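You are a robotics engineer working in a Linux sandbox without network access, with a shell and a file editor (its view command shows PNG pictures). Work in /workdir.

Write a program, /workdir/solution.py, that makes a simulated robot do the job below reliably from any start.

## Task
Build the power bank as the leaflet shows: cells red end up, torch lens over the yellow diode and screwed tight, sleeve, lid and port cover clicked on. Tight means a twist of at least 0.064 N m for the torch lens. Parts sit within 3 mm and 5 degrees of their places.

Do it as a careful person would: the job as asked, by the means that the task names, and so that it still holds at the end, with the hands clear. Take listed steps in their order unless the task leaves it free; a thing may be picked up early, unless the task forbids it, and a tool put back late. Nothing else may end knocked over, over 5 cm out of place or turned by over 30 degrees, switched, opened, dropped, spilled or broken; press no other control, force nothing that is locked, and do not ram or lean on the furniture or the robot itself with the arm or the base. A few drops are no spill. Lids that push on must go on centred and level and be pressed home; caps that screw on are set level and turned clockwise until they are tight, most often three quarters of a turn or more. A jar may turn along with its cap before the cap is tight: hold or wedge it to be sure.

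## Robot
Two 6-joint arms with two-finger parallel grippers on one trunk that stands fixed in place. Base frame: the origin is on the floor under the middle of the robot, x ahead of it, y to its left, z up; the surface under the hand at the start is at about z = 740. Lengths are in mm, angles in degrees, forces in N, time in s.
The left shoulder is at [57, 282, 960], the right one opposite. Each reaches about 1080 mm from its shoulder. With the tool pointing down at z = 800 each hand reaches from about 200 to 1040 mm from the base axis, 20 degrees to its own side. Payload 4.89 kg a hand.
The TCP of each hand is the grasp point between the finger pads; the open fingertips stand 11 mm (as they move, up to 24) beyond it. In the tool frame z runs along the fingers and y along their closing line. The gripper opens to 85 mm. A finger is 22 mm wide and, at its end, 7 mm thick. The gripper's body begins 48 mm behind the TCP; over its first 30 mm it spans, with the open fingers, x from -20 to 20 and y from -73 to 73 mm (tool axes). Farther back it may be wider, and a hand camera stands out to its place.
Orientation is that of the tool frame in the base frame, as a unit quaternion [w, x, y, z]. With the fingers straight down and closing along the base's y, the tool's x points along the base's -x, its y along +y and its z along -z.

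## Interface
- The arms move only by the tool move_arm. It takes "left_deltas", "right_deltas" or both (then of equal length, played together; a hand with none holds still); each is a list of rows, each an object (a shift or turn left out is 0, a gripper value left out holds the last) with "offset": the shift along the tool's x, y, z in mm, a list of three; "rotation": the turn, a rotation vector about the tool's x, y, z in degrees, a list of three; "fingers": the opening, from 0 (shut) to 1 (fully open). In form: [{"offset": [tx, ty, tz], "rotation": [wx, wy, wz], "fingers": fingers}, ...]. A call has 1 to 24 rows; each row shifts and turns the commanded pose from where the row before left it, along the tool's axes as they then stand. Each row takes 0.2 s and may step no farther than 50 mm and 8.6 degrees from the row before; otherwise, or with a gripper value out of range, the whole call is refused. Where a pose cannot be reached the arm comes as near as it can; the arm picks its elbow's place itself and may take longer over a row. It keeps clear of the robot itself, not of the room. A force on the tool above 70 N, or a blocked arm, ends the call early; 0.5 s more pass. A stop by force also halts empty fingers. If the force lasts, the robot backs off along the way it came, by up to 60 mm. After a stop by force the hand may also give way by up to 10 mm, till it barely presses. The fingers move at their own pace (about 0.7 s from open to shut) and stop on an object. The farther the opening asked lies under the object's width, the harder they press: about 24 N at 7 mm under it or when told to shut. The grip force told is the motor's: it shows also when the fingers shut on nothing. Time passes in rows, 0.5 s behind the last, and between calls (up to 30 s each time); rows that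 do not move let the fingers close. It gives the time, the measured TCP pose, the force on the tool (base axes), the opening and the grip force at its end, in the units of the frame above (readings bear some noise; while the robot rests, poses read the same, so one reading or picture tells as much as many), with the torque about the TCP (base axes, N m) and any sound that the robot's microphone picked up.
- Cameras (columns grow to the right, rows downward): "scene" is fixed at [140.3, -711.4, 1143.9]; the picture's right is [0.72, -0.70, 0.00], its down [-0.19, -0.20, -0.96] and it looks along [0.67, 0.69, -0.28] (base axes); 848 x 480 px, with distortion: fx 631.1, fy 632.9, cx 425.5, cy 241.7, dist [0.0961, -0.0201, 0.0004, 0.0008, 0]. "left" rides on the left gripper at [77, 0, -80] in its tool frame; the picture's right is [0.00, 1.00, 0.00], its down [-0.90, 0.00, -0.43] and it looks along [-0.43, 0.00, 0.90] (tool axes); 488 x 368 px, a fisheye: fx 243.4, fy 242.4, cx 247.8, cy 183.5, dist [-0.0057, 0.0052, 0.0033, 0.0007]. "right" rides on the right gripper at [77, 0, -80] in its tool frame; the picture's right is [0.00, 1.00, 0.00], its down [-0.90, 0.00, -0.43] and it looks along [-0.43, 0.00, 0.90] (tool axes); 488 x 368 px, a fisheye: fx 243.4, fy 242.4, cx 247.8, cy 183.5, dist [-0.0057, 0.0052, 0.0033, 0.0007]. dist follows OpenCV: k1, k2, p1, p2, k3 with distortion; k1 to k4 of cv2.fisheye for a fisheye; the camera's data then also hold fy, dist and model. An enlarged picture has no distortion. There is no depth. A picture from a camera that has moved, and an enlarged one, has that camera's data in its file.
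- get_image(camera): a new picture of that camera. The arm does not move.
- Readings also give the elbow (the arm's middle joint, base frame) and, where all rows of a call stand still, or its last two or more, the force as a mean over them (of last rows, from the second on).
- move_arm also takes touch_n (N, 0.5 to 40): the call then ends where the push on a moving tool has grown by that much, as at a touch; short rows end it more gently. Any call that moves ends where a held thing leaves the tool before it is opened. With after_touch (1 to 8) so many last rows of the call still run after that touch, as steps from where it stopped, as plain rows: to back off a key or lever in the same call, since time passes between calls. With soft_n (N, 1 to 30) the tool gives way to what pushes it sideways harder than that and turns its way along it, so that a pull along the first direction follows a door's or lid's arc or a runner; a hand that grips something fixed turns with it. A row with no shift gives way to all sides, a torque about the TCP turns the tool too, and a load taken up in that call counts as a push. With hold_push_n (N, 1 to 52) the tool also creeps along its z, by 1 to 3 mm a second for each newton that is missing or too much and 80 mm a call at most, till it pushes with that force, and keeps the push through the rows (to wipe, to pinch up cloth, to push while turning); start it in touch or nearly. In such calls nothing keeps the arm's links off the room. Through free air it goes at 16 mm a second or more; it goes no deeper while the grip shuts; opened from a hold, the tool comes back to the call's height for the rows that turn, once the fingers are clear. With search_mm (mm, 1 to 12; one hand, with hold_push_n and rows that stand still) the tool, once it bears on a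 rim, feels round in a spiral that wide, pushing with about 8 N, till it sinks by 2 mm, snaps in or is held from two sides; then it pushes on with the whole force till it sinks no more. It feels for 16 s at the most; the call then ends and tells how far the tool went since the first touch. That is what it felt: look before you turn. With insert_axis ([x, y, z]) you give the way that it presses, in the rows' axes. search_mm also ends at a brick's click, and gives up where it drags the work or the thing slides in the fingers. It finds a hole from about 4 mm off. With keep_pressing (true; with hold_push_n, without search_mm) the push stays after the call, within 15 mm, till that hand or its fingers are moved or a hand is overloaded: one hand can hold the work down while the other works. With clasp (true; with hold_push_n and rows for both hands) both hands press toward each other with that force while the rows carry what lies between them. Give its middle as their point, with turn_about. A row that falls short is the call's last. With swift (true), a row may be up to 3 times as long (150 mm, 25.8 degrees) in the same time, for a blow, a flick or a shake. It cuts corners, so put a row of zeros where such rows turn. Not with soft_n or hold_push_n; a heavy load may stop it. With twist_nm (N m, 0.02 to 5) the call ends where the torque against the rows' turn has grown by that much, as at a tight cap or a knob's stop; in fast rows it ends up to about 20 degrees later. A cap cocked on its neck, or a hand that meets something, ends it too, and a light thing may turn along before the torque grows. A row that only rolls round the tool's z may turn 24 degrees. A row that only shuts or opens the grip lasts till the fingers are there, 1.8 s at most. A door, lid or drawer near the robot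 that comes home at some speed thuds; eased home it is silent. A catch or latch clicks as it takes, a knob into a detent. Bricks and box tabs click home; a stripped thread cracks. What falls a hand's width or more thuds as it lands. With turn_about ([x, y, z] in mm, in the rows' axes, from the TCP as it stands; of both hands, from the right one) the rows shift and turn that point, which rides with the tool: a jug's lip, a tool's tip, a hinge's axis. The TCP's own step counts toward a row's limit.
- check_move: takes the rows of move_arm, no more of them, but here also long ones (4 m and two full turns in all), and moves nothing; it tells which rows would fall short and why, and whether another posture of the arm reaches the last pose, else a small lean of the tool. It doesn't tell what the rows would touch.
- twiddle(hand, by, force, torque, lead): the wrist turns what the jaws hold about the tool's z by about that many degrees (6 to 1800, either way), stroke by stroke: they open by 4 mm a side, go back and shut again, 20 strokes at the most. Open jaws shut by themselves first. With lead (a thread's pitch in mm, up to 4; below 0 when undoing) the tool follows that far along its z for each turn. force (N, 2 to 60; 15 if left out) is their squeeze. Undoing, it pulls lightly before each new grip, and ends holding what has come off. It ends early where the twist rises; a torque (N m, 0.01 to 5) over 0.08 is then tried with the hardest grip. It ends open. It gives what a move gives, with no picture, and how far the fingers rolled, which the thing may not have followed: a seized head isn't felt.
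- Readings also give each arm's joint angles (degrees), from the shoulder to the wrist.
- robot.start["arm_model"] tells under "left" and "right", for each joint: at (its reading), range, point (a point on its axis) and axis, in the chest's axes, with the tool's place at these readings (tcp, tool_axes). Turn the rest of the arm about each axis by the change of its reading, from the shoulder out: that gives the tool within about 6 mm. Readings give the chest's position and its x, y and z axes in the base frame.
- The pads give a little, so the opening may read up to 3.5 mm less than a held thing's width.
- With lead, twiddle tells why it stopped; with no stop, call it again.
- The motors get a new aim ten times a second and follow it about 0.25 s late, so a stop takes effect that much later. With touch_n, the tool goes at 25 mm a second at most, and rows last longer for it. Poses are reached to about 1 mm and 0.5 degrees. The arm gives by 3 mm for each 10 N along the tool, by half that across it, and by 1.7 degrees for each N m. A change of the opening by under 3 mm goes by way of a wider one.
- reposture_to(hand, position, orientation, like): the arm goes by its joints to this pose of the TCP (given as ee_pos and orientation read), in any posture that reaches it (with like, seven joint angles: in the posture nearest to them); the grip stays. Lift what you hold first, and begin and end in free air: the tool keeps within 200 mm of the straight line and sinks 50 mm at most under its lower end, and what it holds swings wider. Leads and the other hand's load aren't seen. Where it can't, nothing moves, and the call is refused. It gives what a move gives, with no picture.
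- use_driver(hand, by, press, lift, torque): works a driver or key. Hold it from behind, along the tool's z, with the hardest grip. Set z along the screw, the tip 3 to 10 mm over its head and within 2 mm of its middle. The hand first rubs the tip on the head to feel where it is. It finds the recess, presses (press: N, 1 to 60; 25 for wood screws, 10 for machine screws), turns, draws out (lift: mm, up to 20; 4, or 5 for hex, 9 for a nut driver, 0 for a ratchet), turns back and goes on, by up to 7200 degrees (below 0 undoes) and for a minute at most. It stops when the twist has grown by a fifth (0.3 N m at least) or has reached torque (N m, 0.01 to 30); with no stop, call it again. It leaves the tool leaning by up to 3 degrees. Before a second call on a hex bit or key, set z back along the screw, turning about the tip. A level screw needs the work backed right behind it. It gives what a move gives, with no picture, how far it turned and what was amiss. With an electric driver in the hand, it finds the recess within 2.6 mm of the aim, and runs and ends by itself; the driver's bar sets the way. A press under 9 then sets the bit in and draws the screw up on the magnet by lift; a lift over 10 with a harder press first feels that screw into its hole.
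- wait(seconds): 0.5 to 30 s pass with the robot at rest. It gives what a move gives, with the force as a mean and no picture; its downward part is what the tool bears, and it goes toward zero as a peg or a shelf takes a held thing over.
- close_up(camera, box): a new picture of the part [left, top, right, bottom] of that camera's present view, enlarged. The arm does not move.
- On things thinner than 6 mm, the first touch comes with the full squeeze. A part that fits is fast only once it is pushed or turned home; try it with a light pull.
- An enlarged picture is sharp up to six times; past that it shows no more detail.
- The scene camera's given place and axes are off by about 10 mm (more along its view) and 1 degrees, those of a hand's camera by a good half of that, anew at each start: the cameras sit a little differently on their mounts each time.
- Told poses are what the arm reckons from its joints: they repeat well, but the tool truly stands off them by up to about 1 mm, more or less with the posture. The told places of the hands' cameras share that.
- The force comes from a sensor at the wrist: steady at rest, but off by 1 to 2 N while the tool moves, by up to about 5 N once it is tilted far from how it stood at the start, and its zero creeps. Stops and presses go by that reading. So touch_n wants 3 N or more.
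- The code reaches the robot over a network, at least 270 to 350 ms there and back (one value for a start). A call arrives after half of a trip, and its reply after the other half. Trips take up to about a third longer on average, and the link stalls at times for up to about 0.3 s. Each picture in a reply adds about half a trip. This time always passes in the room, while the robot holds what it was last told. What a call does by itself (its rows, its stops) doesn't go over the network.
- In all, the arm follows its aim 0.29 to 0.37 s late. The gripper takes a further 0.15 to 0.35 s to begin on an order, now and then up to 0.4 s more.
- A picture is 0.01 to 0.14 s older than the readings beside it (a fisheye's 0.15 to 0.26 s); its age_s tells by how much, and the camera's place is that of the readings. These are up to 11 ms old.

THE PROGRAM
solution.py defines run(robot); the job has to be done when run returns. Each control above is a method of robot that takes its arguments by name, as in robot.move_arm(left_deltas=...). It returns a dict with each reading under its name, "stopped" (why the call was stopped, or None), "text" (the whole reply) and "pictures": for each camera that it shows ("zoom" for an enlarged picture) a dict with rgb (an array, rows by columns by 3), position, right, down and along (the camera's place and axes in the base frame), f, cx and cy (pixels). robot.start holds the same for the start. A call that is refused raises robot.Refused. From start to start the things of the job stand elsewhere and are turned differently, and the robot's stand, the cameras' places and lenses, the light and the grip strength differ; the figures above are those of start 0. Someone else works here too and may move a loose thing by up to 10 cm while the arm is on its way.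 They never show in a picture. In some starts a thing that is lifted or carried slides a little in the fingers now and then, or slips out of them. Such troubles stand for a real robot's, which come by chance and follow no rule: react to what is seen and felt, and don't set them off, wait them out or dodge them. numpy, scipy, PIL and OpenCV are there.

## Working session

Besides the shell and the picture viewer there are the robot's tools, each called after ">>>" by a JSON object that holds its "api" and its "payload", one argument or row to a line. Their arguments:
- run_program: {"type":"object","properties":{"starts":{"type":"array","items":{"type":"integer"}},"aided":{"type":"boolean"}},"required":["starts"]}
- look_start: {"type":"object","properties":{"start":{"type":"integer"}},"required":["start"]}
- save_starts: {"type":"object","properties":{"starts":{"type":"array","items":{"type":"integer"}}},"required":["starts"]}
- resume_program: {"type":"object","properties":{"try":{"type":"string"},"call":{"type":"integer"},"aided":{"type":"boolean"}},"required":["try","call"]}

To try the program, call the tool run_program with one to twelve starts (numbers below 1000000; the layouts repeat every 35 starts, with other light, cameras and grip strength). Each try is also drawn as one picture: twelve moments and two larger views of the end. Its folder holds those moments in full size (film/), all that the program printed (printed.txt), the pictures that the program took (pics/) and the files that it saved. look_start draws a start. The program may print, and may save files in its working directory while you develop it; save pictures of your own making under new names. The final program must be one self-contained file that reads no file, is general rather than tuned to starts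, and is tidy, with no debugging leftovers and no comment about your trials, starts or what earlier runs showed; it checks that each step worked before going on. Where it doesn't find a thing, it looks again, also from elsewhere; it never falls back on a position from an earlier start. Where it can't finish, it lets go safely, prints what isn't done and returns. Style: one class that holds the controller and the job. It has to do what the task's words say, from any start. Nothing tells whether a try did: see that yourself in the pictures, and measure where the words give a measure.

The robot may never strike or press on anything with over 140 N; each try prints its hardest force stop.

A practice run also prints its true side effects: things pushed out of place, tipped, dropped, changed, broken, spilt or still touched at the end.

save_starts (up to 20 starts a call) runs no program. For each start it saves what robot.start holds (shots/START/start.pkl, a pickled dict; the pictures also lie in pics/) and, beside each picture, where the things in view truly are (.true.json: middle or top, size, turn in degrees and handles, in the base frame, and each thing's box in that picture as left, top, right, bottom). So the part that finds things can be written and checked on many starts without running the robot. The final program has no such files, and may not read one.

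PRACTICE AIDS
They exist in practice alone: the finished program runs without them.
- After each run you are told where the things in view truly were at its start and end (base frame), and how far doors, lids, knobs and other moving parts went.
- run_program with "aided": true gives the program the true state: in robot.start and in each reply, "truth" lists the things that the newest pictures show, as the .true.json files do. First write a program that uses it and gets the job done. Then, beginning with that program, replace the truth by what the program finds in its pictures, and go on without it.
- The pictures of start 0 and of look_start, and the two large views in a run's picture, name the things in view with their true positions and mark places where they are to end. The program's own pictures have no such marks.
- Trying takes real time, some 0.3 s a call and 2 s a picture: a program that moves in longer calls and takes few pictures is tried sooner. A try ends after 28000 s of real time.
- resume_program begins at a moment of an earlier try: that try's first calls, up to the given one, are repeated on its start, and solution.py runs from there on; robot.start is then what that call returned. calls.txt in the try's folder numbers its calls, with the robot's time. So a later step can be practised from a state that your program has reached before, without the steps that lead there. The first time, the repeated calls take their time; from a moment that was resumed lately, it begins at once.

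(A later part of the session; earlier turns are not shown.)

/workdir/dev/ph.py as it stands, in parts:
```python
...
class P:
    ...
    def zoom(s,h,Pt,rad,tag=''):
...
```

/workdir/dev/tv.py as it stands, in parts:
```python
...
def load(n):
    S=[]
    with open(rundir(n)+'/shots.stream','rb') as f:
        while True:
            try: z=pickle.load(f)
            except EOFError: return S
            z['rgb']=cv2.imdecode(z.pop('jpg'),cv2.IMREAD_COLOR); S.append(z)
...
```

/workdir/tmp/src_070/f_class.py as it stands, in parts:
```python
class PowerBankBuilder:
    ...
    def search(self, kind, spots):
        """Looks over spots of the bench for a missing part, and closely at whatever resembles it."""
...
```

>>> {"api": "run_program", "payload": {
  "starts": [247,248,249,250,251,252,253,254,255,256,257,258]
}}

```text
start 247: the program ran to its end; ended at 862 s after 321 calls; force stops 0; side effects: none; picture: runs/071_start247/film.png
truly, at the start (base frame, mm): minus plate middle [760.0, -300.0, 757.0], turned -90.0 degrees; deep cell holder middle [735.0, -431.0, 763.0], turned 86.0 degrees; battery cell middle [756.0, 202.0, 780.0], turned 3.0 degrees; battery cell middle [745.0, 113.0, 780.0], turned -43.0 degrees; battery cell middle [745.0, 71.0, 780.0], turned 4.0 degrees; battery cell middle [745.0, 29.0, 780.0], turned 51.0 degrees; battery cell middle [745.0, -13.0, 780.0], turned 98.0 degrees; battery cell middle [805.0, 155.0, 780.0], turned 145.0 degrees; battery cell middle [805.0, 113.0, 780.0], turned -168.0 degrees; battery cell middle [805.0, 71.0, 780.0], turned -121.0 degrees; battery cell middle [805.0, 29.0, 780.0], turned -74.0 degrees; battery cell middle [849.0, -38.0, 780.0], turned 87.0 degrees; shallow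 cell holder middle [728.0, -164.0, 758.0], turned 160.0 degrees; plus plate middle [842.0, -440.0, 757.0], turned -90.0 degrees; circuit board middle [925.0, -300.0, 760.0], turned -90.0 degrees; case sleeve middle [915.0, 140.0, 785.0], turned -90.0 degrees
truly, at the end (base frame, mm): minus plate middle [866.0, -144.0, 753.0], turned -90.0 degrees; deep cell holder middle [865.0, -144.0, 769.0], turned 90.0 degrees; battery cell middle [854.0, -187.0, 786.0], turned -23.0 degrees; battery cell middle [854.0, -145.0, 786.0], turned -69.0 degrees; battery cell middle [855.0, -101.0, 786.0], turned -20.0 degrees; battery cell middle [876.0, -166.0, 786.0], turned 31.0 degrees; battery cell middle [876.0, -122.0, 786.0], turned 75.0 degrees; battery cell middle [854.0, -166.0, 786.0], turned 133.0 degrees; battery cell middle [855.0, -123.0, 786.0], turned 162.0 degrees; battery cell middle [876.0, -188.0, 786.0], turned -157.0 degrees; battery cell middle [876.0, -144.0, 786.0], turned -114.0 degrees; battery cell middle [877.0, -101.0, 786.0], turned 93.0 degrees; shallow cell holder middle [865.0, -144.0, 819.0], turned -90.0 degrees; plus plate middle [866.0, -144.0, 822.0], turned -90.0 degrees; circuit board middle [865.0, -145.0, 826.0], turned -90.0 degrees; case sleeve middle [865.0, -144.0, 795.0], turned -90.0 degrees
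The power bank is built.

start 248: the program ran to its end; ended at 1624 s after 487 calls; force stops 0; side effects: none; picture: runs/071_start248/film.png
truly, at the start (base frame, mm): minus plate middle [760.0, -150.0, 757.0], turned -90.0 degrees; deep cell holder middle [732.0, -280.0, 763.0], turned 108.0 degrees; battery cell middle [745.0, 305.0, 780.0], turned -90.0 degrees; battery cell middle [745.0, 263.0, 780.0], turned -43.0 degrees; battery cell middle [745.0, 221.0, 780.0], turned 4.0 degrees; battery cell middle [745.0, 179.0, 780.0], turned 51.0 degrees; battery cell middle [745.0, 137.0, 780.0], turned 98.0 degrees; battery cell middle [805.0, 305.0, 780.0], turned 145.0 degrees; battery cell middle [805.0, 263.0, 780.0], turned -168.0 degrees; battery cell middle [805.0, 221.0, 780.0], turned -121.0 degrees; battery cell middle [805.0, 179.0, 780.0], turned -74.0 degrees; battery cell middle [805.0, 137.0, 780.0], turned -27.0 degrees; shallow cell holder middle [647.0, -116.0, 750.0], turned 101.0 degrees; plus plate middle [842.0, -290.0, 757.0], turned -90.0 degrees; circuit board middle [925.0, -150.0, 760.0], turned -90.0 degrees; case sleeve middle [915.0, 290.0, 785.0], turned -90.0 degrees
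truly, at the end (base frame, mm): minus plate middle [866.0, 4.0, 753.0], turned -90.0 degrees; deep cell holder middle [865.0, 5.0, 769.0], turned 90.0 degrees; battery cell middle [854.0, -16.0, 786.0], turned -105.0 degrees; battery cell middle [854.0, 26.0, 786.0], turned -10.0 degrees; battery cell middle [876.0, -38.0, 786.0], turned 63.0 degrees; battery cell middle [854.0, -38.0, 786.0], turned 35.0 degrees; battery cell middle [876.0, 26.0, 786.0], turned 121.0 degrees; battery cell middle [854.0, 5.0, 786.0], turned 132.0 degrees; battery cell middle [855.0, 48.0, 786.0], turned -139.0 degrees; battery cell middle [875.0, -17.0, 786.0], turned -98.0 degrees; battery cell middle [875.0, 4.0, 786.0], turned -70.0 degrees; battery cell middle [876.0, 48.0, 786.0], turned -20.0 degrees; shallow cell holder middle [865.0, 5.0, 819.0], turned 90.0 degrees; plus plate middle [865.0, 4.0, 822.0], turned -90.0 degrees; circuit board middle [865.0, 4.0, 826.0], turned -90.0 degrees; case sleeve middle [865.0, 5.0, 795.0], turned -90.0 degrees
Trying again: the cell left the fingers.
Trying again: the lid left the fingers.
The power bank is built.

start 249: the program ran to its end; ended at 1404 s after 554 calls; force stops 0; side effects: none; picture: runs/071_start249/film.png
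truly, at the start (base frame, mm): minus plate middle [760.0, -200.0, 757.0], turned -90.0 degrees; deep cell holder middle [651.0, -59.0, 759.0], turned 165.0 degrees; battery cell middle [745.0, 255.0, 780.0], turned -90.0 degrees; battery cell middle [745.0, 213.0, 780.0], turned -43.0 degrees; battery cell middle [745.0, 171.0, 780.0], turned 4.0 degrees; battery cell middle [745.0, 129.0, 780.0], turned 51.0 degrees; battery cell middle [745.0, 87.0, 780.0], turned 98.0 degrees; battery cell middle [805.0, 255.0, 780.0], turned 145.0 degrees; battery cell middle [805.0, 213.0, 780.0], turned -168.0 degrees; battery cell middle [805.0, 171.0, 780.0], turned -121.0 degrees; battery cell middle [805.0, 129.0, 780.0], turned -74.0 degrees; battery cell middle [805.0, 87.0, 780.0], turned -27.0 degrees; shallow cell holder middle [623.0, -176.0, 750.0], turned 116.0 degrees; plus plate middle [842.0, -340.0, 757.0], turned -90.0 degrees; circuit board middle [925.0, -200.0, 760.0], turned -90.0 degrees; case sleeve middle [925.0, 246.0, 785.0], turned -33.0 degrees
truly, at the end (base frame, mm): minus plate middle [865.0, -44.0, 753.0], turned -90.0 degrees; deep cell holder middle [865.0, -45.0, 769.0], turned -91.0 degrees; battery cell middle [853.0, -88.0, 786.0], turned -121.0 degrees; battery cell middle [854.0, -45.0, 786.0], turned -27.0 degrees; battery cell middle [855.0, -2.0, 786.0], turned -22.0 degrees; battery cell middle [875.0, -67.0, 786.0], turned 30.0 degrees; battery cell middle [876.0, -24.0, 786.0], turned 88.0 degrees; battery cell middle [854.0, -67.0, 786.0], turned 118.0 degrees; battery cell middle [854.0, -24.0, 786.0], turned -157.0 degrees; battery cell middle [875.0, -88.0, 786.0], turned -156.0 degrees; battery cell middle [875.0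, -45.0, 786.0], turned -112.0 degrees; battery cell middle [876.0, -3.0, 786.0], turned -47.0 degrees; shallow cell holder middle [865.0, -45.0, 819.0], turned 89.0 degrees; plus plate middle [865.0, -45.0, 822.0], turned -91.0 degrees; circuit board middle [865.0, -45.0, 826.0], turned -91.0 degrees; case sleeve middle [865.0, -45.0, 795.0], turned -91.0 degrees
Trying again: the deep holder did not go in.
Trying again: the deep holder did not go in.
Trying again: the deep holder did not go in.
Trying again: the deep holder did not go in.
Trying again: the deep holder did not go in.
The power bank is built.

start 250: the program ran to its end; ended at 3144 s after 917 calls; force stops 0; side effects: none; picture: runs/071_start250/film.png
truly, at the start (base frame, mm): minus plate middle [760.0, -200.0, 757.0], turned -90.0 degrees; deep cell holder middle [682.0, -24.0, 760.0], turned 102.0 degrees; battery cell middle [745.0, 255.0, 780.0], turned -90.0 degrees; battery cell middle [745.0, 213.0, 780.0], turned -43.0 degrees; battery cell middle [745.0, 171.0, 780.0], turned 4.0 degrees; battery cell middle [745.0, 129.0, 780.0], turned 51.0 degrees; battery cell middle [745.0, 87.0, 780.0], turned 98.0 degrees; battery cell middle [805.0, 255.0, 780.0], turned 145.0 degrees; battery cell middle [805.0, 213.0, 780.0], turned -168.0 degrees; battery cell middle [805.0, 171.0, 780.0], turned -121.0 degrees; battery cell middle [805.0, 129.0, 780.0], turned -74.0 degrees; battery cell middle [805.0, 87.0, 780.0], turned -27.0 degrees; shallow cell holder middle [842.0, -200.0, 758.0], turned -90.0 degrees; plus plate middle [842.0, -340.0, 757.0], turned -90.0 degrees; circuit board middle [925.0, -200.0, 760.0], turned -90.0 degrees; case sleeve middle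 [915.0, 240.0, 785.0], turned -90.0 degrees
truly, at the end (base frame, mm): minus plate middle [865.0, -45.0, 753.0], turned -90.0 degrees; deep cell holder middle [865.0, -45.0, 769.0], turned 90.0 degrees; battery cell middle [854.0, -66.0, 786.0], turned -105.0 degrees; battery cell middle [854.0, -45.0, 786.0], turned -20.0 degrees; battery cell middle [854.0, -2.0, 786.0], turned -18.0 degrees; battery cell middle [875.0, -66.0, 786.0], turned 30.0 degrees; battery cell middle [876.0, -23.0, 786.0], turned 90.0 degrees; battery cell middle [761.0, 167.0, 779.0], turned 165.0 degrees; battery cell middle [854.0, -23.0, 786.0], turned -154.0 degrees; battery cell middle [875.0, -88.0, 786.0], turned -157.0 degrees; battery cell middle [875.0, -45.0, 786.0], turned -113.0 degrees; battery cell middle [876.0, -2.0, 786.0], turned -51.0 degrees; shallow cell holder middle [842.0, -200.0, 758.0], turned -90.0 degrees; plus plate middle [842.0, -340.0, 757.0], turned -90.0 degrees; circuit board middle [925.0, -200.0, 760.0], turned -90.0 degrees; case sleeve middle [915.0, 240.0, 785.0], turned -90.0 degrees
Trying again: the cell left the fingers.
Stopped: the cell was not found. Not done: cell, shallow holder, plus plate, circuit board, sleeve, lid, torch lens, port cover.

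start 251: the program ran to its end; ended at 1183 s after 396 calls; force stops 0; side effects: none; picture: runs/071_start251/film.png
truly, at the start (base frame, mm): minus plate middle [760.0, -200.0, 757.0], turned -90.0 degrees; deep cell holder middle [631.0, -112.0, 755.0], turned 52.0 degrees; battery cell middle [745.0, 255.0, 780.0], turned -90.0 degrees; battery cell middle [745.0, 213.0, 780.0], turned -43.0 degrees; battery cell middle [745.0, 171.0, 780.0], turned 4.0 degrees; battery cell middle [745.0, 129.0, 780.0], turned 51.0 degrees; battery cell middle [745.0, 87.0, 780.0], turned 98.0 degrees; battery cell middle [805.0, 255.0, 780.0], turned 145.0 degrees; battery cell middle [1076.0, 232.0, 772.0], turned -148.0 degrees; battery cell middle [805.0, 171.0, 780.0], turned -121.0 degrees; battery cell middle [805.0, 129.0, 780.0], turned -74.0 degrees; battery cell middle [805.0, 87.0, 780.0], turned -27.0 degrees; shallow cell holder middle [645.0, 12.0, 750.0], turned 28.0 degrees; plus plate middle [842.0, -340.0, 757.0], turned -90.0 degrees; circuit board middle [925.0, -200.0, 760.0], turned -90.0 degrees; case sleeve middle [915.0, 240.0, 785.0], turned -90.0 degrees
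truly, at the end (base frame, mm): minus plate middle [865.0, -45.0, 753.0], turned -91.0 degrees; deep cell holder middle [865.0, -44.0, 769.0], turned 90.0 degrees; battery cell middle [854.0, -66.0, 786.0], turned -128.0 degrees; battery cell middle [854.0, -23.0, 786.0], turned -25.0 degrees; battery cell middle [854.0, -2.0, 786.0], turned -19.0 degrees; battery cell middle [875.0, -67.0, 786.0], turned 32.0 degrees; battery cell middle [875.0, -23.0, 786.0], turned 90.0 degrees; battery cell middle [854.0, -45.0, 786.0], turned 115.0 degrees; battery cell middle [853.0, -88.0, 786.0], turned -176.0 degrees; battery cell middle [875.0, -88.0, 786.0], turned -126.0 degrees; battery cell middle [875.0, -45.0, 786.0], turned -114.0 degrees; battery cell middle [876.0, -2.0, 786.0], turned -54.0 degrees; shallow cell holder middle [865.0, -44.0, 819.0], turned 90.0 degrees; plus plate middle [864.0, -44.0, 822.0], turned -91.0 degrees; circuit board middle [865.0, -44.0, 826.0], turned -91.0 degrees; case sleeve middle [865.0, -45.0, 795.0], turned -90.0 degrees
Trying again: the plus plate left the fingers.
Trying again: the plus plate left the fingers.
The power bank is built.

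start 252: the program ran to its end; ended at 1026 s after 372 calls; force stops 0; side effects: none; picture: runs/071_start252/film.png
truly, at the start (base frame, mm): minus plate middle [760.0, -100.0, 757.0], turned -90.0 degrees; deep cell holder middle [698.0, -246.0, 762.0], turned -109.0 degrees; battery cell middle [750.0, 383.0, 780.0], turned -8.0 degrees; battery cell middle [745.0, 313.0, 780.0], turned -43.0 degrees; battery cell middle [745.0, 271.0, 780.0], turned 4.0 degrees; battery cell middle [745.0, 229.0, 780.0], turned 51.0 degrees; battery cell middle [745.0, 187.0, 780.0], turned 98.0 degrees; battery cell middle [805.0, 355.0, 780.0], turned 145.0 degrees; battery cell middle [805.0, 313.0, 780.0], turned -168.0 degrees; battery cell middle [805.0, 271.0, 780.0], turned -121.0 degrees; battery cell middle [805.0, 229.0, 780.0], turned -74.0 degrees; battery cell middle [805.0, 187.0, 780.0], turned -27.0 degrees; shallow cell holder middle [842.0, -100.0, 758.0], turned -90.0 degrees; plus plate middle [842.0, -240.0, 757.0], turned -90.0 degrees; circuit board middle [925.0, -100.0, 760.0], turned -90.0 degrees; case sleeve middle [915.0, 340.0, 785.0], turned -90.0 degrees
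truly, at the end (base frame, mm): minus plate middle [865.0, 55.0, 753.0], turned -90.0 degrees; deep cell holder middle [864.0, 55.0, 769.0], turned -90.0 degrees; battery cell middle [854.0, 12.0, 786.0], turned -38.0 degrees; battery cell middle [854.0, 55.0, 786.0], turned -56.0 degrees; battery cell middle [854.0, 98.0, 786.0], turned 36.0 degrees; battery cell middle [875.0, 34.0, 786.0], turned 34.0 degrees; battery cell middle [875.0, 77.0, 786.0], turned 83.0 degrees; battery cell middle [854.0, 34.0, 786.0], turned 133.0 degrees; battery cell middle [853.0, 76.0, 786.0], turned 129.0 degrees; battery cell middle [875.0, 12.0, 786.0], turned -111.0 degrees; battery cell middle [875.0, 55.0, 786.0], turned -84.0 degrees; battery cell middle [876.0, 98.0, 786.0], turned -40.0 degrees; shallow cell holder middle [864.0, 55.0, 819.0], turned -90.0 degrees; plus plate middle [864.0, 55.0, 822.0], turned -90.0 degrees; circuit board middle [864.0, 55.0, 826.0], turned -90.0 degrees; case sleeve middle [865.0, 55.0, 795.0], turned -90.0 degrees
Trying again: the torch lens is not fast yet.
The power bank is built.

start 253: the program ran to its end; ended at 1080 s after 375 calls; force stops 0; side effects: none; picture: runs/071_start253/film.png
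truly, at the start (base frame, mm): minus plate middle [760.0, -100.0, 757.0], turned -90.0 degrees; deep cell holder middle [632.0, -165.0, 755.0], turned -69.0 degrees; battery cell middle [745.0, 355.0, 780.0], turned -90.0 degrees; battery cell middle [745.0, 313.0, 780.0], turned -43.0 degrees; battery cell middle [745.0, 271.0, 780.0], turned 4.0 degrees; battery cell middle [745.0, 229.0, 780.0], turned 51.0 degrees; battery cell middle [745.0, 187.0, 780.0], turned 98.0 degrees; battery cell middle [805.0, 355.0, 780.0], turned 145.0 degrees; battery cell middle [805.0, 313.0, 780.0], turned -168.0 degrees; battery cell middle [805.0, 271.0, 780.0], turned -121.0 degrees; battery cell middle [805.0, 229.0, 780.0], turned -74.0 degrees; battery cell middle [805.0, 187.0, 780.0], turned -27.0 degrees; shallow cell holder middle [751.0, 40.0, 758.0], turned -104.0 degrees; plus plate middle [842.0, -240.0, 757.0], turned -90.0 degrees; circuit board middle [925.0, -100.0, 760.0], turned -90.0 degrees; case sleeve middle [915.0, 340.0, 785.0], turned -90.0 degrees
truly, at the end (base frame, mm): minus plate middle [866.0, 54.0, 753.0], turned -90.0 degrees; deep cell holder middle [866.0, 55.0, 769.0], turned -90.0 degrees; battery cell middle [855.0, 12.0, 786.0], turned -114.0 degrees; battery cell middle [855.0, 54.0, 786.0], turned -101.0 degrees; battery cell middle [855.0, 98.0, 786.0], turned 38.0 degrees; battery cell middle [876.0, 33.0, 786.0], turned 33.0 degrees; battery cell middle [876.0, 76.0, 786.0], turned 83.0 degrees; battery cell middle [855.0, 33.0, 786.0], turned 133.0 degrees; battery cell middle [876.0, 12.0, 786.0], turned -112.0 degrees; battery cell middle [876.0, 55.0, 786.0], turned -84.0 degrees; battery cell middle [877.0, 97.0, 786.0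], turned -40.0 degrees; shallow cell holder middle [866.0, 55.0, 819.0], turned -90.0 degrees; plus plate middle [866.0, 55.0, 822.0], turned -91.0 degrees; circuit board middle [865.0, 55.0, 826.0], turned -91.0 degrees; case sleeve middle [865.0, 55.0, 795.0], turned -90.0 degrees; top lid middle [865.0, 55.0, 836.0], turned -91.0 degrees
Trying again: the deep holder was not where it had been seen.
The power bank is built.

start 254: the program ran to its end; ended at 1200 s after 387 calls; force stops 0; side effects: none; picture: runs/071_start254/film.png
truly, at the start (base frame, mm): minus plate middle [760.0, -200.0, 757.0], turned -90.0 degrees; deep cell holder middle [760.0, -340.0, 763.0], turned -90.0 degrees; battery cell middle [745.0, 255.0, 780.0], turned -90.0 degrees; battery cell middle [745.0, 213.0, 780.0], turned -43.0 degrees; battery cell middle [745.0, 171.0, 780.0], turned 4.0 degrees; battery cell middle [745.0, 129.0, 780.0], turned 51.0 degrees; battery cell middle [745.0, 87.0, 780.0], turned 98.0 degrees; battery cell middle [805.0, 255.0, 780.0], turned 145.0 degrees; battery cell middle [805.0, 213.0, 780.0], turned -168.0 degrees; battery cell middle [805.0, 171.0, 780.0], turned -121.0 degrees; battery cell middle [805.0, 129.0, 780.0], turned -74.0 degrees; battery cell middle [805.0, 87.0, 780.0], turned -27.0 degrees; shallow cell holder middle [707.0, -73.0, 758.0], turned 27.0 degrees; plus plate middle [842.0, -340.0, 757.0], turned -90.0 degrees; circuit board middle [925.0, -200.0, 760.0], turned -90.0 degrees; case sleeve middle [915.0, 240.0, 785.0], turned -90.0 degrees
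truly, at the end (base frame, mm): minus plate middle [865.0, -44.0, 753.0], turned -91.0 degrees; deep cell holder middle [865.0, -44.0, 769.0], turned -90.0 degrees; battery cell middle [853.0, -88.0, 786.0], turned -121.0 degrees; battery cell middle [854.0, -45.0, 786.0], turned -26.0 degrees; battery cell middle [855.0, -2.0, 786.0], turned -22.0 degrees; battery cell middle [875.0, -66.0, 786.0], turned 30.0 degrees; battery cell middle [876.0, -23.0, 786.0], turned 88.0 degrees; battery cell middle [853.0, -66.0, 786.0], turned 117.0 degrees; battery cell middle [854.0, -23.0, 786.0], turned -156.0 degrees; battery cell middle [875.0, -88.0, 786.0], turned -155.0 degrees; battery cell middle [875.0, -45.0, 786.0], turned -113.0 degrees; battery cell middle [876.0, -2.0, 786.0], turned -48.0 degrees; shallow cell holder middle [865.0, -44.0, 819.0], turned 90.0 degrees; plus plate middle [865.0, -44.0, 822.0], turned -90.0 degrees; case sleeve middle [865.0, -45.0, 795.0], turned -90.0 degrees; top lid middle [865.0, -45.0, 836.0], turned -90.0 degrees
Trying again: the cell left the fingers.
Trying again: the shallow holder left the fingers.
Trying again: the plus plate left the fingers.
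Trying again: the plus plate left the fingers.
The power bank is built.

start 255: the program ran to its end; ended at 911 s after 333 calls; force stops 0; side effects: none; picture: runs/071_start255/film.png
truly, at the start (base frame, mm): minus plate middle [810.0, -300.0, 757.0], turned -90.0 degrees; deep cell holder middle [787.0, -432.0, 763.0], turned 159.0 degrees; battery cell middle [795.0, 155.0, 780.0], turned -90.0 degrees; battery cell middle [795.0, 113.0, 780.0], turned -43.0 degrees; battery cell middle [795.0, 71.0, 780.0], turned 4.0 degrees; battery cell middle [795.0, 29.0, 780.0], turned 51.0 degrees; battery cell middle [795.0, -13.0, 780.0], turned 98.0 degrees; battery cell middle [855.0, 155.0, 780.0], turned 145.0 degrees; battery cell middle [855.0, 113.0, 780.0], turned -168.0 degrees; battery cell middle [855.0, 71.0, 780.0], turned -121.0 degrees; battery cell middle [855.0, 29.0, 780.0], turned -74.0 degrees; battery cell middle [855.0, -13.0, 780.0], turned -27.0 degrees; shallow cell holder middle [701.0, -84.0, 750.0], turned -83.0 degrees; plus plate middle [892.0, -440.0, 757.0], turned -90.0 degrees; circuit board middle [975.0, -300.0, 760.0], turned -90.0 degrees; case sleeve middle [965.0, 140.0, 785.0], turned -90.0 degrees
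truly, at the end (base frame, mm): minus plate middle [915.0, -145.0, 753.0], turned -90.0 degrees; deep cell holder middle [915.0, -145.0, 769.0], turned -90.0 degrees; battery cell middle [904.0, -188.0, 786.0], turned -111.0 degrees; battery cell middle [904.0, -145.0, 786.0], turned -70.0 degrees; battery cell middle [904.0, -102.0, 786.0], turned -21.0 degrees; battery cell middle [926.0, -167.0, 786.0], turned 29.0 degrees; battery cell middle [925.0, -124.0, 786.0], turned 75.0 degrees; battery cell middle [904.0, -167.0, 786.0], turned 133.0 degrees; battery cell middle [903.0, -124.0, 786.0], turned 162.0 degrees; battery cell middle [925.0, -188.0, 786.0], turned -157.0 degrees; battery cell middle [925.0, -145.0, 786.0], turned -112.0 degrees; battery cell middle [926.0, -102.0, 786.0], turned -61.0 degrees; shallow cell holder middle [915.0, -145.0, 819.0], turned -90.0 degrees; plus plate middle [914.0, -145.0, 822.0], turned -90.0 degrees; circuit board middle [914.0, -145.0, 826.0], turned -90.0 degrees; case sleeve middle [915.0, -145.0, 795.0], turned -90.0 degrees
The power bank is built.

start 256: the program ran to its end; ended at 921 s after 335 calls; force stops 0; side effects: none; picture: runs/071_start256/film.png
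truly, at the start (base frame, mm): minus plate middle [810.0, -300.0, 757.0], turned -90.0 degrees; deep cell holder middle [766.0, -420.0, 763.0], turned 139.0 degrees; battery cell middle [795.0, 155.0, 780.0], turned -90.0 degrees; battery cell middle [795.0, 113.0, 780.0], turned -43.0 degrees; battery cell middle [795.0, 71.0, 780.0], turned 4.0 degrees; battery cell middle [795.0, 29.0, 780.0], turned 51.0 degrees; battery cell middle [795.0, -13.0, 780.0], turned 98.0 degrees; battery cell middle [855.0, 155.0, 780.0], turned 145.0 degrees; battery cell middle [855.0, 113.0, 780.0], turned -168.0 degrees; battery cell middle [855.0, 71.0, 780.0], turned -121.0 degrees; battery cell middle [855.0, 29.0, 780.0], turned -74.0 degrees; battery cell middle [855.0, -13.0, 780.0], turned -27.0 degrees; shallow cell holder middle [797.0, -94.0, 758.0], turned 156.0 degrees; plus plate middle [892.0, -440.0, 757.0], turned -90.0 degrees; circuit board middle [975.0, -300.0, 760.0], turned -90.0 degrees; case sleeve middle [965.0, 140.0, 785.0], turned -90.0 degrees
truly, at the end (base frame, mm): minus plate middle [914.0, -144.0, 753.0], turned -90.0 degrees; deep cell holder middle [914.0, -145.0, 769.0], turned -90.0 degrees; battery cell middle [904.0, -188.0, 786.0], turned -112.0 degrees; battery cell middle [904.0, -146.0, 786.0], turned -70.0 degrees; battery cell middle [903.0, -102.0, 786.0], turned -19.0 degrees; battery cell middle [925.0, -167.0, 786.0], turned 32.0 degrees; battery cell middle [925.0, -124.0, 786.0], turned 75.0 degrees; battery cell middle [904.0, -167.0, 786.0], turned 135.0 degrees; battery cell middle [903.0, -124.0, 786.0], turned 162.0 degrees; battery cell middle [925.0, -189.0, 786.0], turned -157.0 degrees; battery cell middle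 [925.0, -102.0, 786.0], turned -64.0 degrees; shallow cell holder middle [914.0, -145.0, 819.0], turned -90.0 degrees; plus plate middle [915.0, -146.0, 822.0], turned -90.0 degrees; circuit board middle [915.0, -146.0, 826.0], turned -90.0 degrees; case sleeve middle [915.0, -145.0, 795.0], turned -90.0 degrees; top lid middle [915.0, -145.0, 836.0], turned -90.0 degrees
The power bank is built.

start 257: the program ran to its end; ended at 891 s after 317 calls; force stops 0; side effects: none; picture: runs/071_start257/film.png
truly, at the start (base frame, mm): minus plate middle [760.0, -150.0, 757.0], turned -90.0 degrees; deep cell holder middle [621.0, -53.0, 755.0], turned -156.0 degrees; battery cell middle [745.0, 305.0, 780.0], turned -90.0 degrees; battery cell middle [745.0, 263.0, 780.0], turned -43.0 degrees; battery cell middle [745.0, 221.0, 780.0], turned 4.0 degrees; battery cell middle [745.0, 179.0, 780.0], turned 51.0 degrees; battery cell middle [745.0, 137.0, 780.0], turned 98.0 degrees; battery cell middle [805.0, 305.0, 780.0], turned 145.0 degrees; battery cell middle [805.0, 263.0, 780.0], turned -168.0 degrees; battery cell middle [805.0, 221.0, 780.0], turned -121.0 degrees; battery cell middle [805.0, 179.0, 780.0], turned -74.0 degrees; battery cell middle [805.0, 137.0, 780.0], turned -27.0 degrees; shallow cell holder middle [684.0, 66.0, 755.0], turned -100.0 degrees; plus plate middle [842.0, -290.0, 757.0], turned -90.0 degrees; circuit board middle [925.0, -150.0, 760.0], turned -90.0 degrees; case sleeve middle [915.0, 290.0, 785.0], turned -90.0 degrees
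truly, at the end (base frame, mm): minus plate middle [865.0, 5.0, 753.0], turned -90.0 degrees; deep cell holder middle [865.0, 5.0, 769.0], turned -91.0 degrees; battery cell middle [854.0, -38.0, 786.0], turned -119.0 degrees; battery cell middle [855.0, 5.0, 786.0], turned -1.0 degrees; battery cell middle [855.0, 48.0, 786.0], turned 43.0 degrees; battery cell middle [876.0, -17.0, 786.0], turned 75.0 degrees; battery cell middle [854.0, -17.0, 786.0], turned 131.0 degrees; battery cell middle [855.0, 27.0, 786.0], turned -139.0 degrees; battery cell middle [875.0, -38.0, 786.0], turned -112.0 degrees; battery cell middle [876.0, 5.0, 786.0], turned -66.0 degrees; shallow cell holder middle [865.0, 5.0, 819.0], turned -90.0 degrees; plus plate middle [865.0, 5.0, 822.0], turned -90.0 degrees; circuit board middle [865.0, 5.0, 826.0], turned -90.0 degrees; case sleeve middle [865.0, 5.0, 795.0], turned -90.0 degrees; top lid middle [865.0, 5.0, 836.0], turned -90.0 degrees; torch lens middle [865.0, -33.0, 847.0], turned -142.0 degrees
The power bank is built.

start 258: the program ran to its end; ended at 982 s after 353 calls; force stops 0; side effects: none; picture: runs/071_start258/film.png
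truly, at the start (base frame, mm): minus plate middle [760.0, -200.0, 757.0], turned -90.0 degrees; deep cell holder middle [660.0, -331.0, 760.0], turned 167.0 degrees; battery cell middle [745.0, 255.0, 780.0], turned -90.0 degrees; battery cell middle [745.0, 213.0, 780.0], turned -43.0 degrees; battery cell middle [745.0, 171.0, 780.0], turned 4.0 degrees; battery cell middle [745.0, 129.0, 780.0], turned 51.0 degrees; battery cell middle [745.0, 87.0, 780.0], turned 98.0 degrees; battery cell middle [805.0, 255.0, 780.0], turned 145.0 degrees; battery cell middle [805.0, 213.0, 780.0], turned -168.0 degrees; battery cell middle [805.0, 171.0, 780.0], turned -121.0 degrees; battery cell middle [805.0, 129.0, 780.0], turned -74.0 degrees; battery cell middle [805.0, 87.0, 780.0], turned -27.0 degrees; shallow cell holder middle [710.0, -85.0, 758.0], turned 164.0 degrees; plus plate middle [842.0, -340.0, 757.0], turned -90.0 degrees; circuit board middle [925.0, -200.0, 760.0], turned -90.0 degrees; case sleeve middle [915.0, 240.0, 785.0], turned -90.0 degrees
truly, at the end (base frame, mm): minus plate middle [865.0, -45.0, 753.0], turned -91.0 degrees; battery cell middle [854.0, -88.0, 786.0], turned -125.0 degrees; battery cell middle [853.0, -45.0, 786.0], turned -25.0 degrees; battery cell middle [854.0, -2.0, 786.0], turned -19.0 degrees; battery cell middle [875.0, -67.0, 786.0], turned 32.0 degrees; battery cell middle [875.0, -24.0, 786.0], turned 91.0 degrees; battery cell middle [854.0, -66.0, 786.0], turned 119.0 degrees; battery cell middle [854.0, -24.0, 786.0], turned -154.0 degrees; battery cell middle [875.0, -88.0, 786.0], turned -160.0 degrees; battery cell middle [875.0, -45.0, 786.0], turned -116.0 degrees; battery cell middle [876.0, -2.0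, 786.0], turned -49.0 degrees; shallow cell holder middle [864.0, -45.0, 819.0], turned -90.0 degrees; plus plate middle [864.0, -45.0, 822.0], turned -91.0 degrees; circuit board middle [864.0, -45.0, 826.0], turned -91.0 degrees; case sleeve middle [865.0, -45.0, 795.0], turned -90.0 degrees; top lid middle [865.0, -45.0, 836.0], turned -90.0 degrees
The power bank is built.
```

```bash
cd /workdir; for d in runs/071_*; do echo "$d: $(tr '\n' ' ' < $d/printed.txt) calls $(wc -l < $d/calls.txt)"; done
```

```text
runs/071_start247: The power bank is built.  calls 321
runs/071_start248: Trying again: the cell left the fingers. Trying again: the lid left the fingers. The power bank is built.  calls 487
runs/071_start249: Trying again: the deep holder did not go in. Trying again: the deep holder did not go in. Trying again: the deep holder did not go in. Trying again: the deep holder did not go in. Trying again: the deep holder did not go in. The power bank is built.  calls 554
runs/071_start250: Trying again: the cell left the fingers. Stopped: the cell was not found. Not done: cell, shallow holder, plus plate, circuit board, sleeve, lid, torch lens, port cover.  calls 917
runs/071_start251: Trying again: the plus plate left the fingers. Trying again: the plus plate left the fingers. The power bank is built.  calls 396
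runs/071_start252: Trying again: the torch lens is not fast yet. The power bank is built.  calls 372
runs/071_start253: Trying again: the deep holder was not where it had been seen. The power bank is built.  calls 375
runs/071_start254: Trying again: the cell left the fingers. Trying again: the shallow holder left the fingers. Trying again: the plus plate left the fingers. Trying again: the plus plate left the fingers. The power bank is built.  calls 387
runs/071_start255: The power bank is built.  calls 333
runs/071_start256: The power bank is built.  calls 335
runs/071_start257: The power bank is built.  calls 317
runs/071_start258: The power bank is built.  calls 353
```

```bash
cd /workdir; cmp solution.py tmp/solution_070.py && echo same; cat dev/lastzoom.py; timeout 100 python dev/lastzoom.py 071 247 248 249 251 252 253 254 255 256 257 258; ls -la tmp/a.png; ls runs/071_start250 runs/071_start250/film; ls runs/071_start250/pics | wc -l
```

```text
same
import sys,glob,re,cv2,numpy as np
run=sys.argv[1]; starts=sys.argv[2:]
ims=[]
for s in starts:
    fs=sorted(glob.glob(f'/workdir/runs/{run}_start{s}/pics/*.png'),key=lambda f:int(re.search(r'pics/(\d+)_',f).group(1)))
    im=cv2.imread(fs[-1]); h,w=im.shape[:2]; k=440/max(h,w); im=cv2.resize(im,None,fx=k,fy=k,interpolation=cv2.INTER_AREA)
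    c=np.zeros((440,440,3),np.uint8); c[:im.shape[0],:im.shape[1]]=im
    cv2.putText(c,s+' '+fs[-1].split('/')[-1],(5,20),0,0.6,(0,255,255),2); ims.append(c)
while len(ims)%4: ims.append(np.zeros_like(ims[0]))
cv2.imwrite('/workdir/tmp/a.png',np.vstack([np.hstack(ims[i:i+4]) for i in range(0,len(ims),4)]))
-rw-r--r-- 1 agent agent 2623542 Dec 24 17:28 tmp/a.png
runs/071_start250:
calls.txt
film
film.png
pics
printed.txt
solution.py

runs/071_start250/film:
00_0s.png
01_61s.png
02_155s.png
03_273s.png
04_429s.png
05_676s.png
06_1003s.png
07_1248s.png
08_1559s.png
09_2048s.png
10_2540s.png
11_3144s.png
796
```

View /workdir/tmp/a.png

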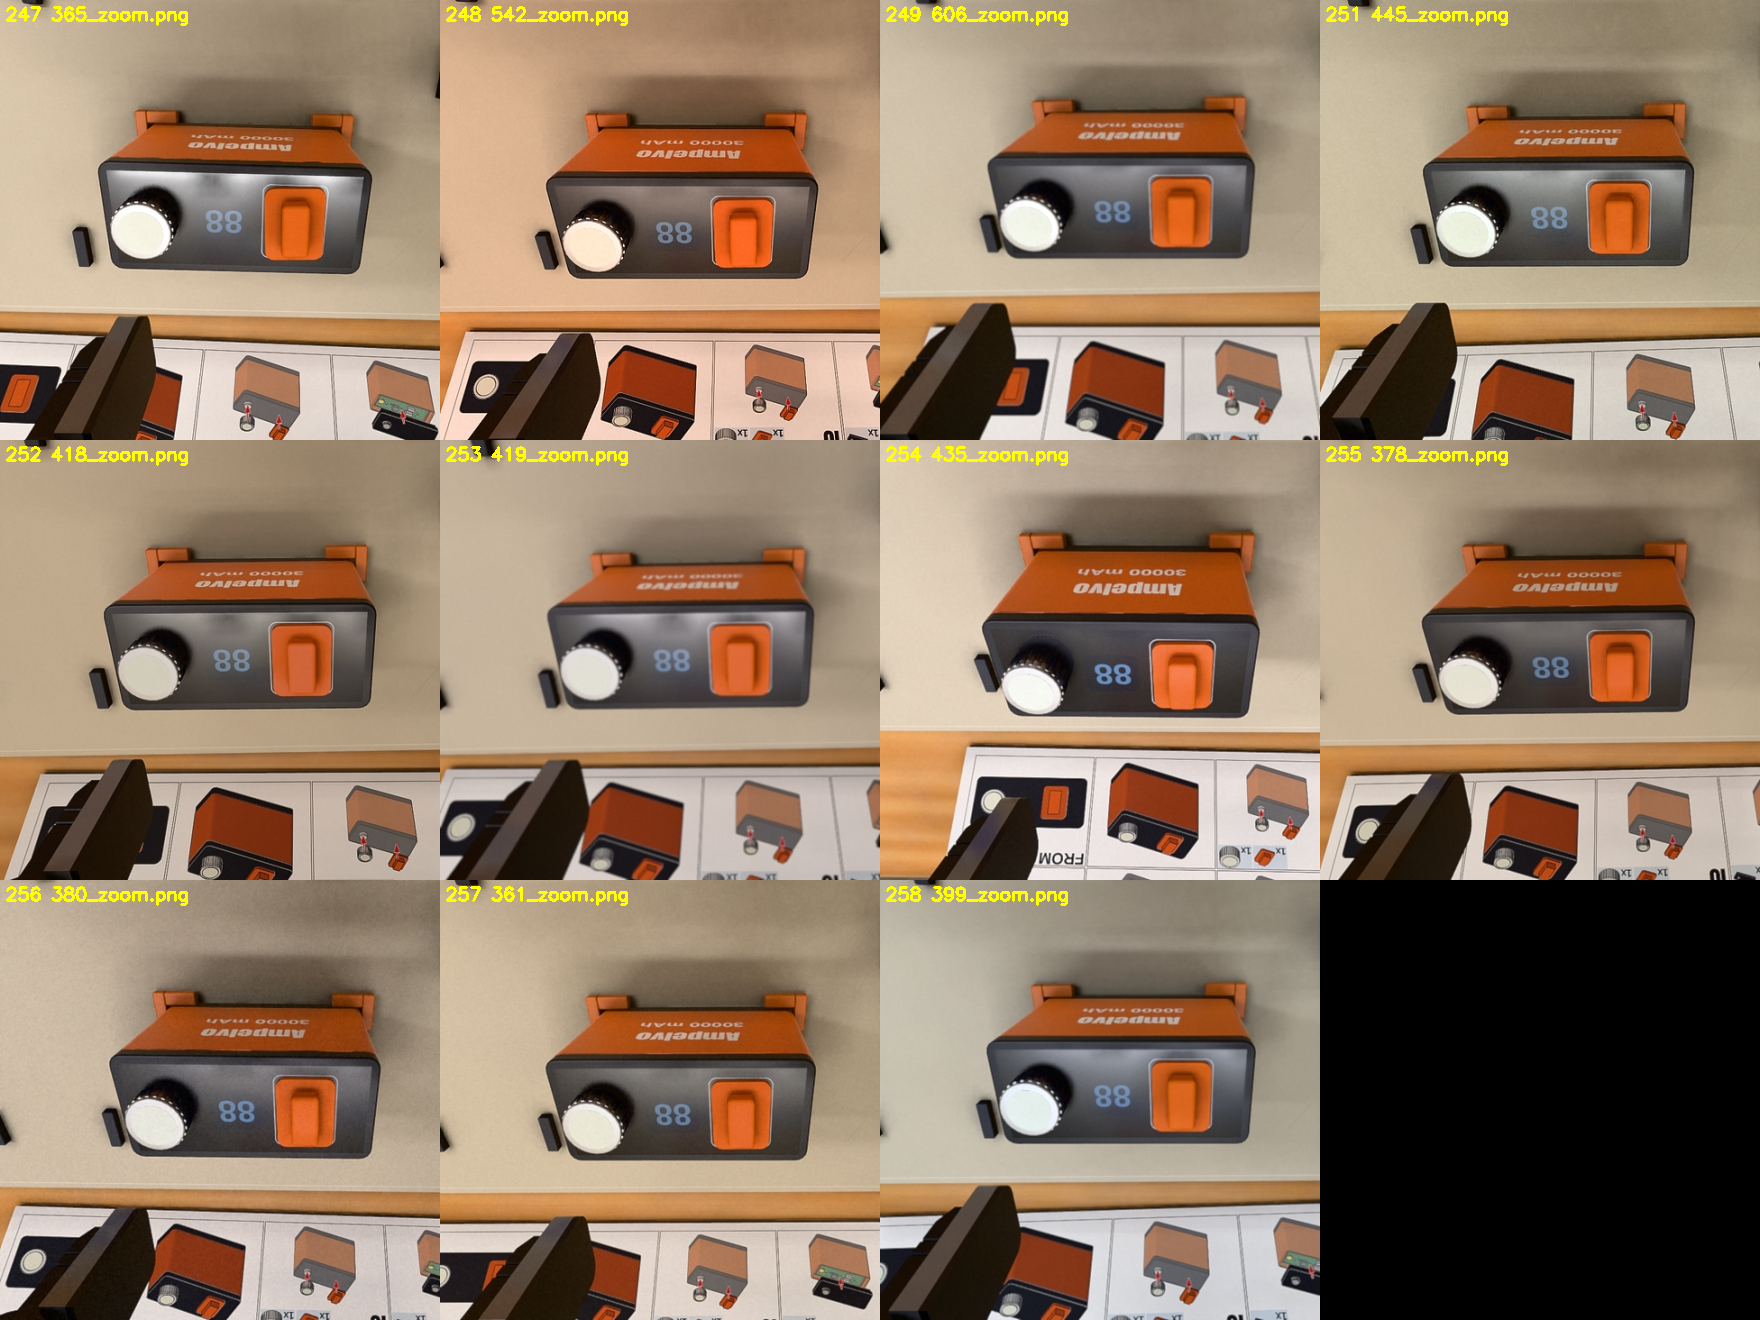

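View /workdir/runs/071_start250/film.png

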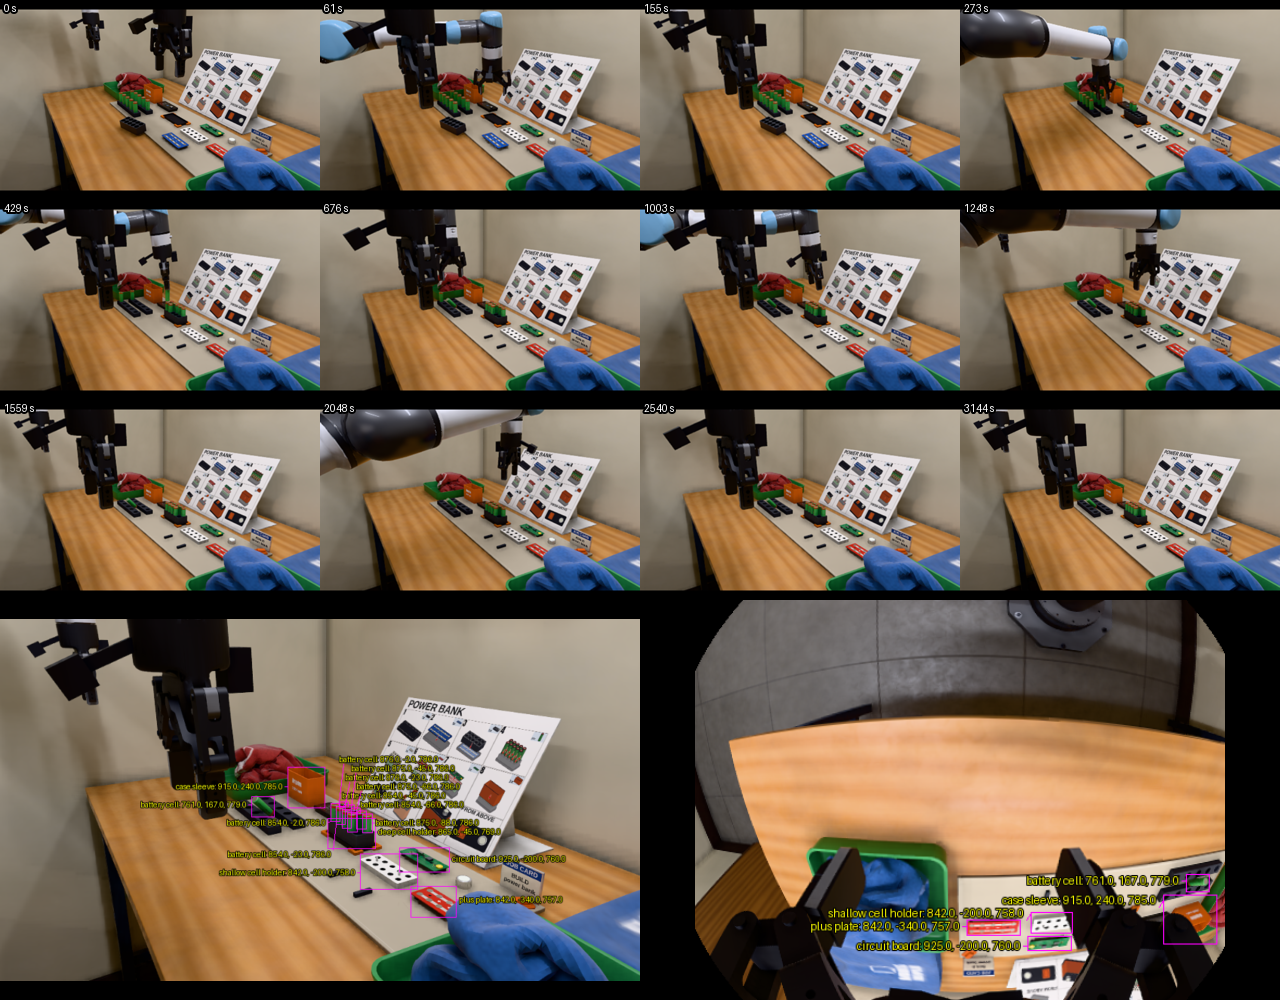

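```bash
cd /workdir; timeout 120 python - <<'EOF'
import glob,re,json,cv2,numpy as np
P=np.array([761,167,779.]); found=[]
for f in glob.glob('runs/071_start250/pics/*zoom.json'):
    n=int(re.search(r'pics/(\d+)_',f).group(1)); d=json.load(open(f))
    try:
        r=P-np.array(d['position']); z=r@d['along']; F=d.get('f') or d['fx']
        u,v=d['cx']+F*(r@d['right'])/z,d['cy']+F*(r@d['down'])/z
    except KeyError as e: print(d.keys()); break
    if z>0 and 60<u<2*d['cx']-60 and 60<v<2*d['cy']-60 and n>200: found.append((n,f,u,v,F/z))
found.sort(); print(len(found),[(x[0],round(x[4],1)) for x in found])
pick=sorted(found,key=lambda x:-x[4])[:8]; ims=[]
for n,f,u,v,s in sorted(pick):
    im=cv2.imread(f[:-4]+'png'); h=int(70*s); im=cv2.copyMakeBorder(im,h,h,h,h,0)[int(v):int(v)+2*h,int(u):int(u)+2*h]
    im=cv2.resize(im,(400,400)); cv2.putText(im,str(n),(5,20),0,0.7,(0,255,255),2); ims.append(im)
while len(ims)%4: ims.append(np.zeros((400,400,3),np.uint8))
cv2.imwrite('tmp/b.png',np.vstack([np.hstack(ims[i:i+4]) for i in range(0,len(ims),4)]))
EOF
```

```text
75 [(215, np.float64(1.6)), (217, np.float64(2.7)), (220, np.float64(2.7)), (240, np.float64(1.5)), (243, np.float64(2.8)), (245, np.float64(2.9)), (254, np.float64(3.1)), (257, np.float64(2.9)), (259, np.float64(3.1)), (266, np.float64(3.0)), (269, np.float64(3.0)), (271, np.float64(3.1)), (275, np.float64(3.5)), (277, np.float64(1.5)), (289, np.float64(2.8)), (301, np.float64(2.7)), (313, np.float64(2.8)), (315, np.float64(1.7)), (327, np.float64(2.9)), (338, np.float64(3.0)), (342, np.float64(3.5)), (344, np.float64(3.5)), (346, np.float64(3.3)), (348, np.float64(3.1)), (350, np.float64(3.0)), (353, np.float64(1.5)), (379, np.float64(3.4)), (381, np.float64(3.5)), (383, np.float64(3.5)), (385, np.float64(3.5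)), (387, np.float64(3.4)), (390, np.float64(1.3)), (393, np.float64(2.2)), (416, np.float64(1.5)), (456, np.float64(3.7)), (464, np.float64(1.1)), (468, np.float64(2.1)), (481, np.float64(1.0)), (495, np.float64(2.2)), (506, np.float64(2.1)), (511, np.float64(0.9)), (570, np.float64(1.4)), (581, np.float64(2.8)), (592, np.float64(2.8)), (596, np.float64(3.4)), (598, np.float64(3.4)), (600, np.float64(3.2)), (602, np.float64(3.0)), (604, np.float64(2.9)), (619, np.float64(1.1)), (625, np.float64(3.1)), (627, np.float64(3.0)), (629, np.float64(3.1)), (633, np.float64(3.6)), (652, np.float64(1.0)), (663, np.float64(2.1)), (674, np.float64(2.0)), (686, np.float64(1.9)), (688, np.float64(1.0)), (711, np.float64(1.3)), (722, np.float64(1.3)), (785, np.float64(1.5)), (787, np.float64(2.9)), (789, np.float64(3.0)), (837, np.float64(1.2)), (839, np.float64(3.2)), (841, np.float64(3.3)), (843, np.float64(3.4)), (845, np.float64(3.4)), (847, np.float64(3.4)), (850, np.float64(2.9)), (863, np.float64(1.0)), (888, np.float64(1.9)), (899, np.float64(2.0)), (919, np.float64(1.0))]
```

View /workdir/tmp/b.png

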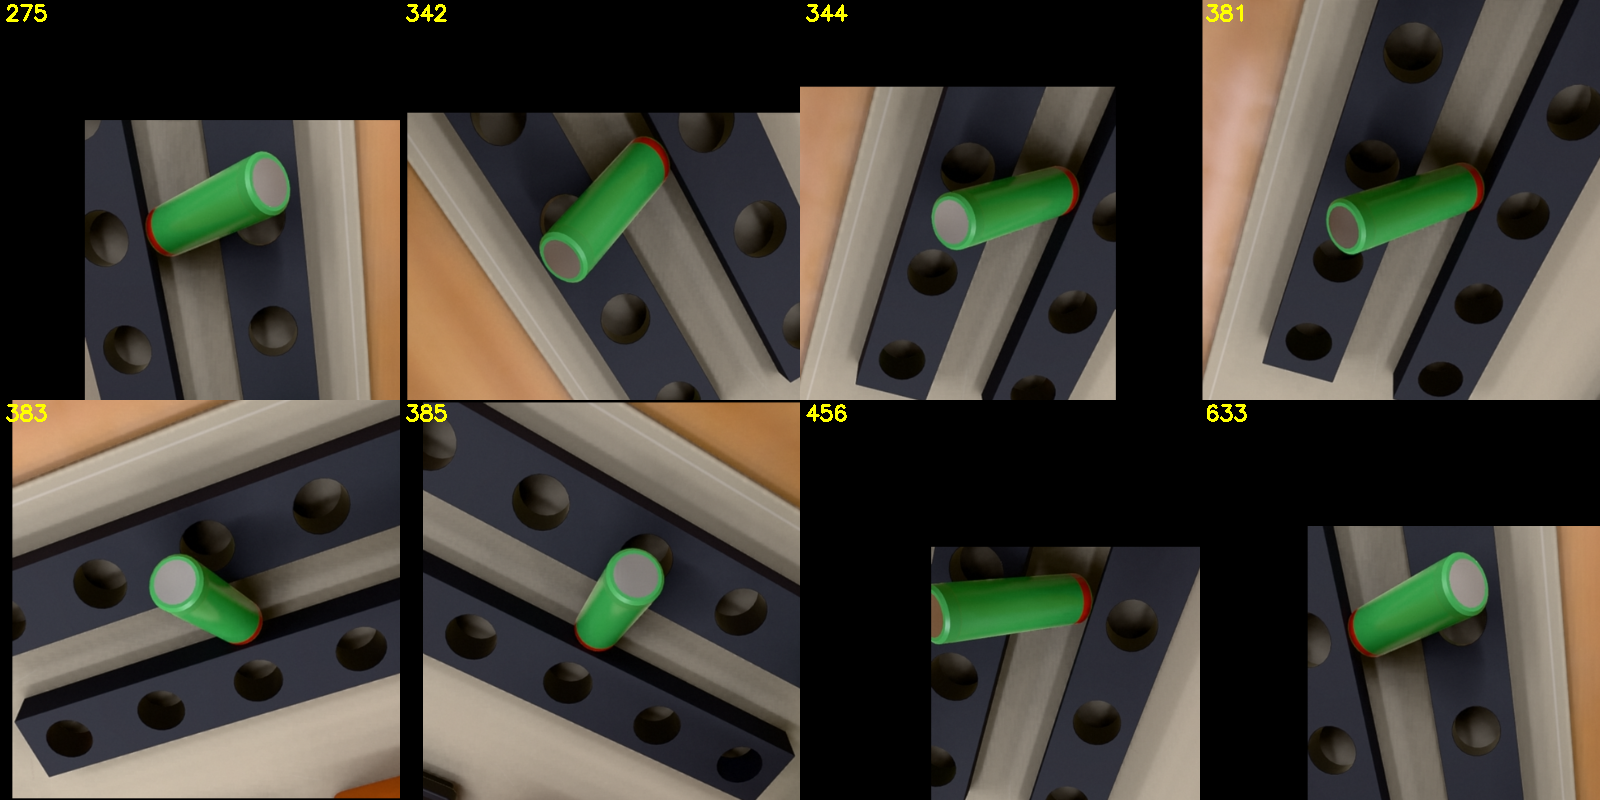

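```bash
cd /workdir; cmp solution.py runs/071_start258/solution.py && echo "identical to the tested file"; grep -n "^import\|^from\|^class\|^def run" solution.py; grep -c "open(\|pickle\|truth\|workdir" solution.py; wc -l solution.py; cat runs/071_start*/printed.txt | sort | uniq -c
```

```text
identical to the tested file
6:import itertools
7:import re
8:from types import SimpleNamespace as Record
10:import cv2
11:import numpy as np
12:from scipy.optimize import least_squares
13:from scipy.spatial.transform import Rotation
794:class PowerBankBuilder:
1641:def run(robot):
0
1642 solution.py
      1 Stopped: the cell was not found. Not done: cell, shallow holder, plus plate, circuit board, sleeve, lid, torch lens, port cover.
     11 The power bank is built.
      3 Trying again: the cell left the fingers.
      5 Trying again: the deep holder did not go in.
      1 Trying again: the deep holder was not where it had been seen.
      1 Trying again: the lid left the fingers.
      4 Trying again: the plus plate left the fingers.
      1 Trying again: the shallow holder left the fingers.
      1 Trying again: the torch lens is not fast yet.
```

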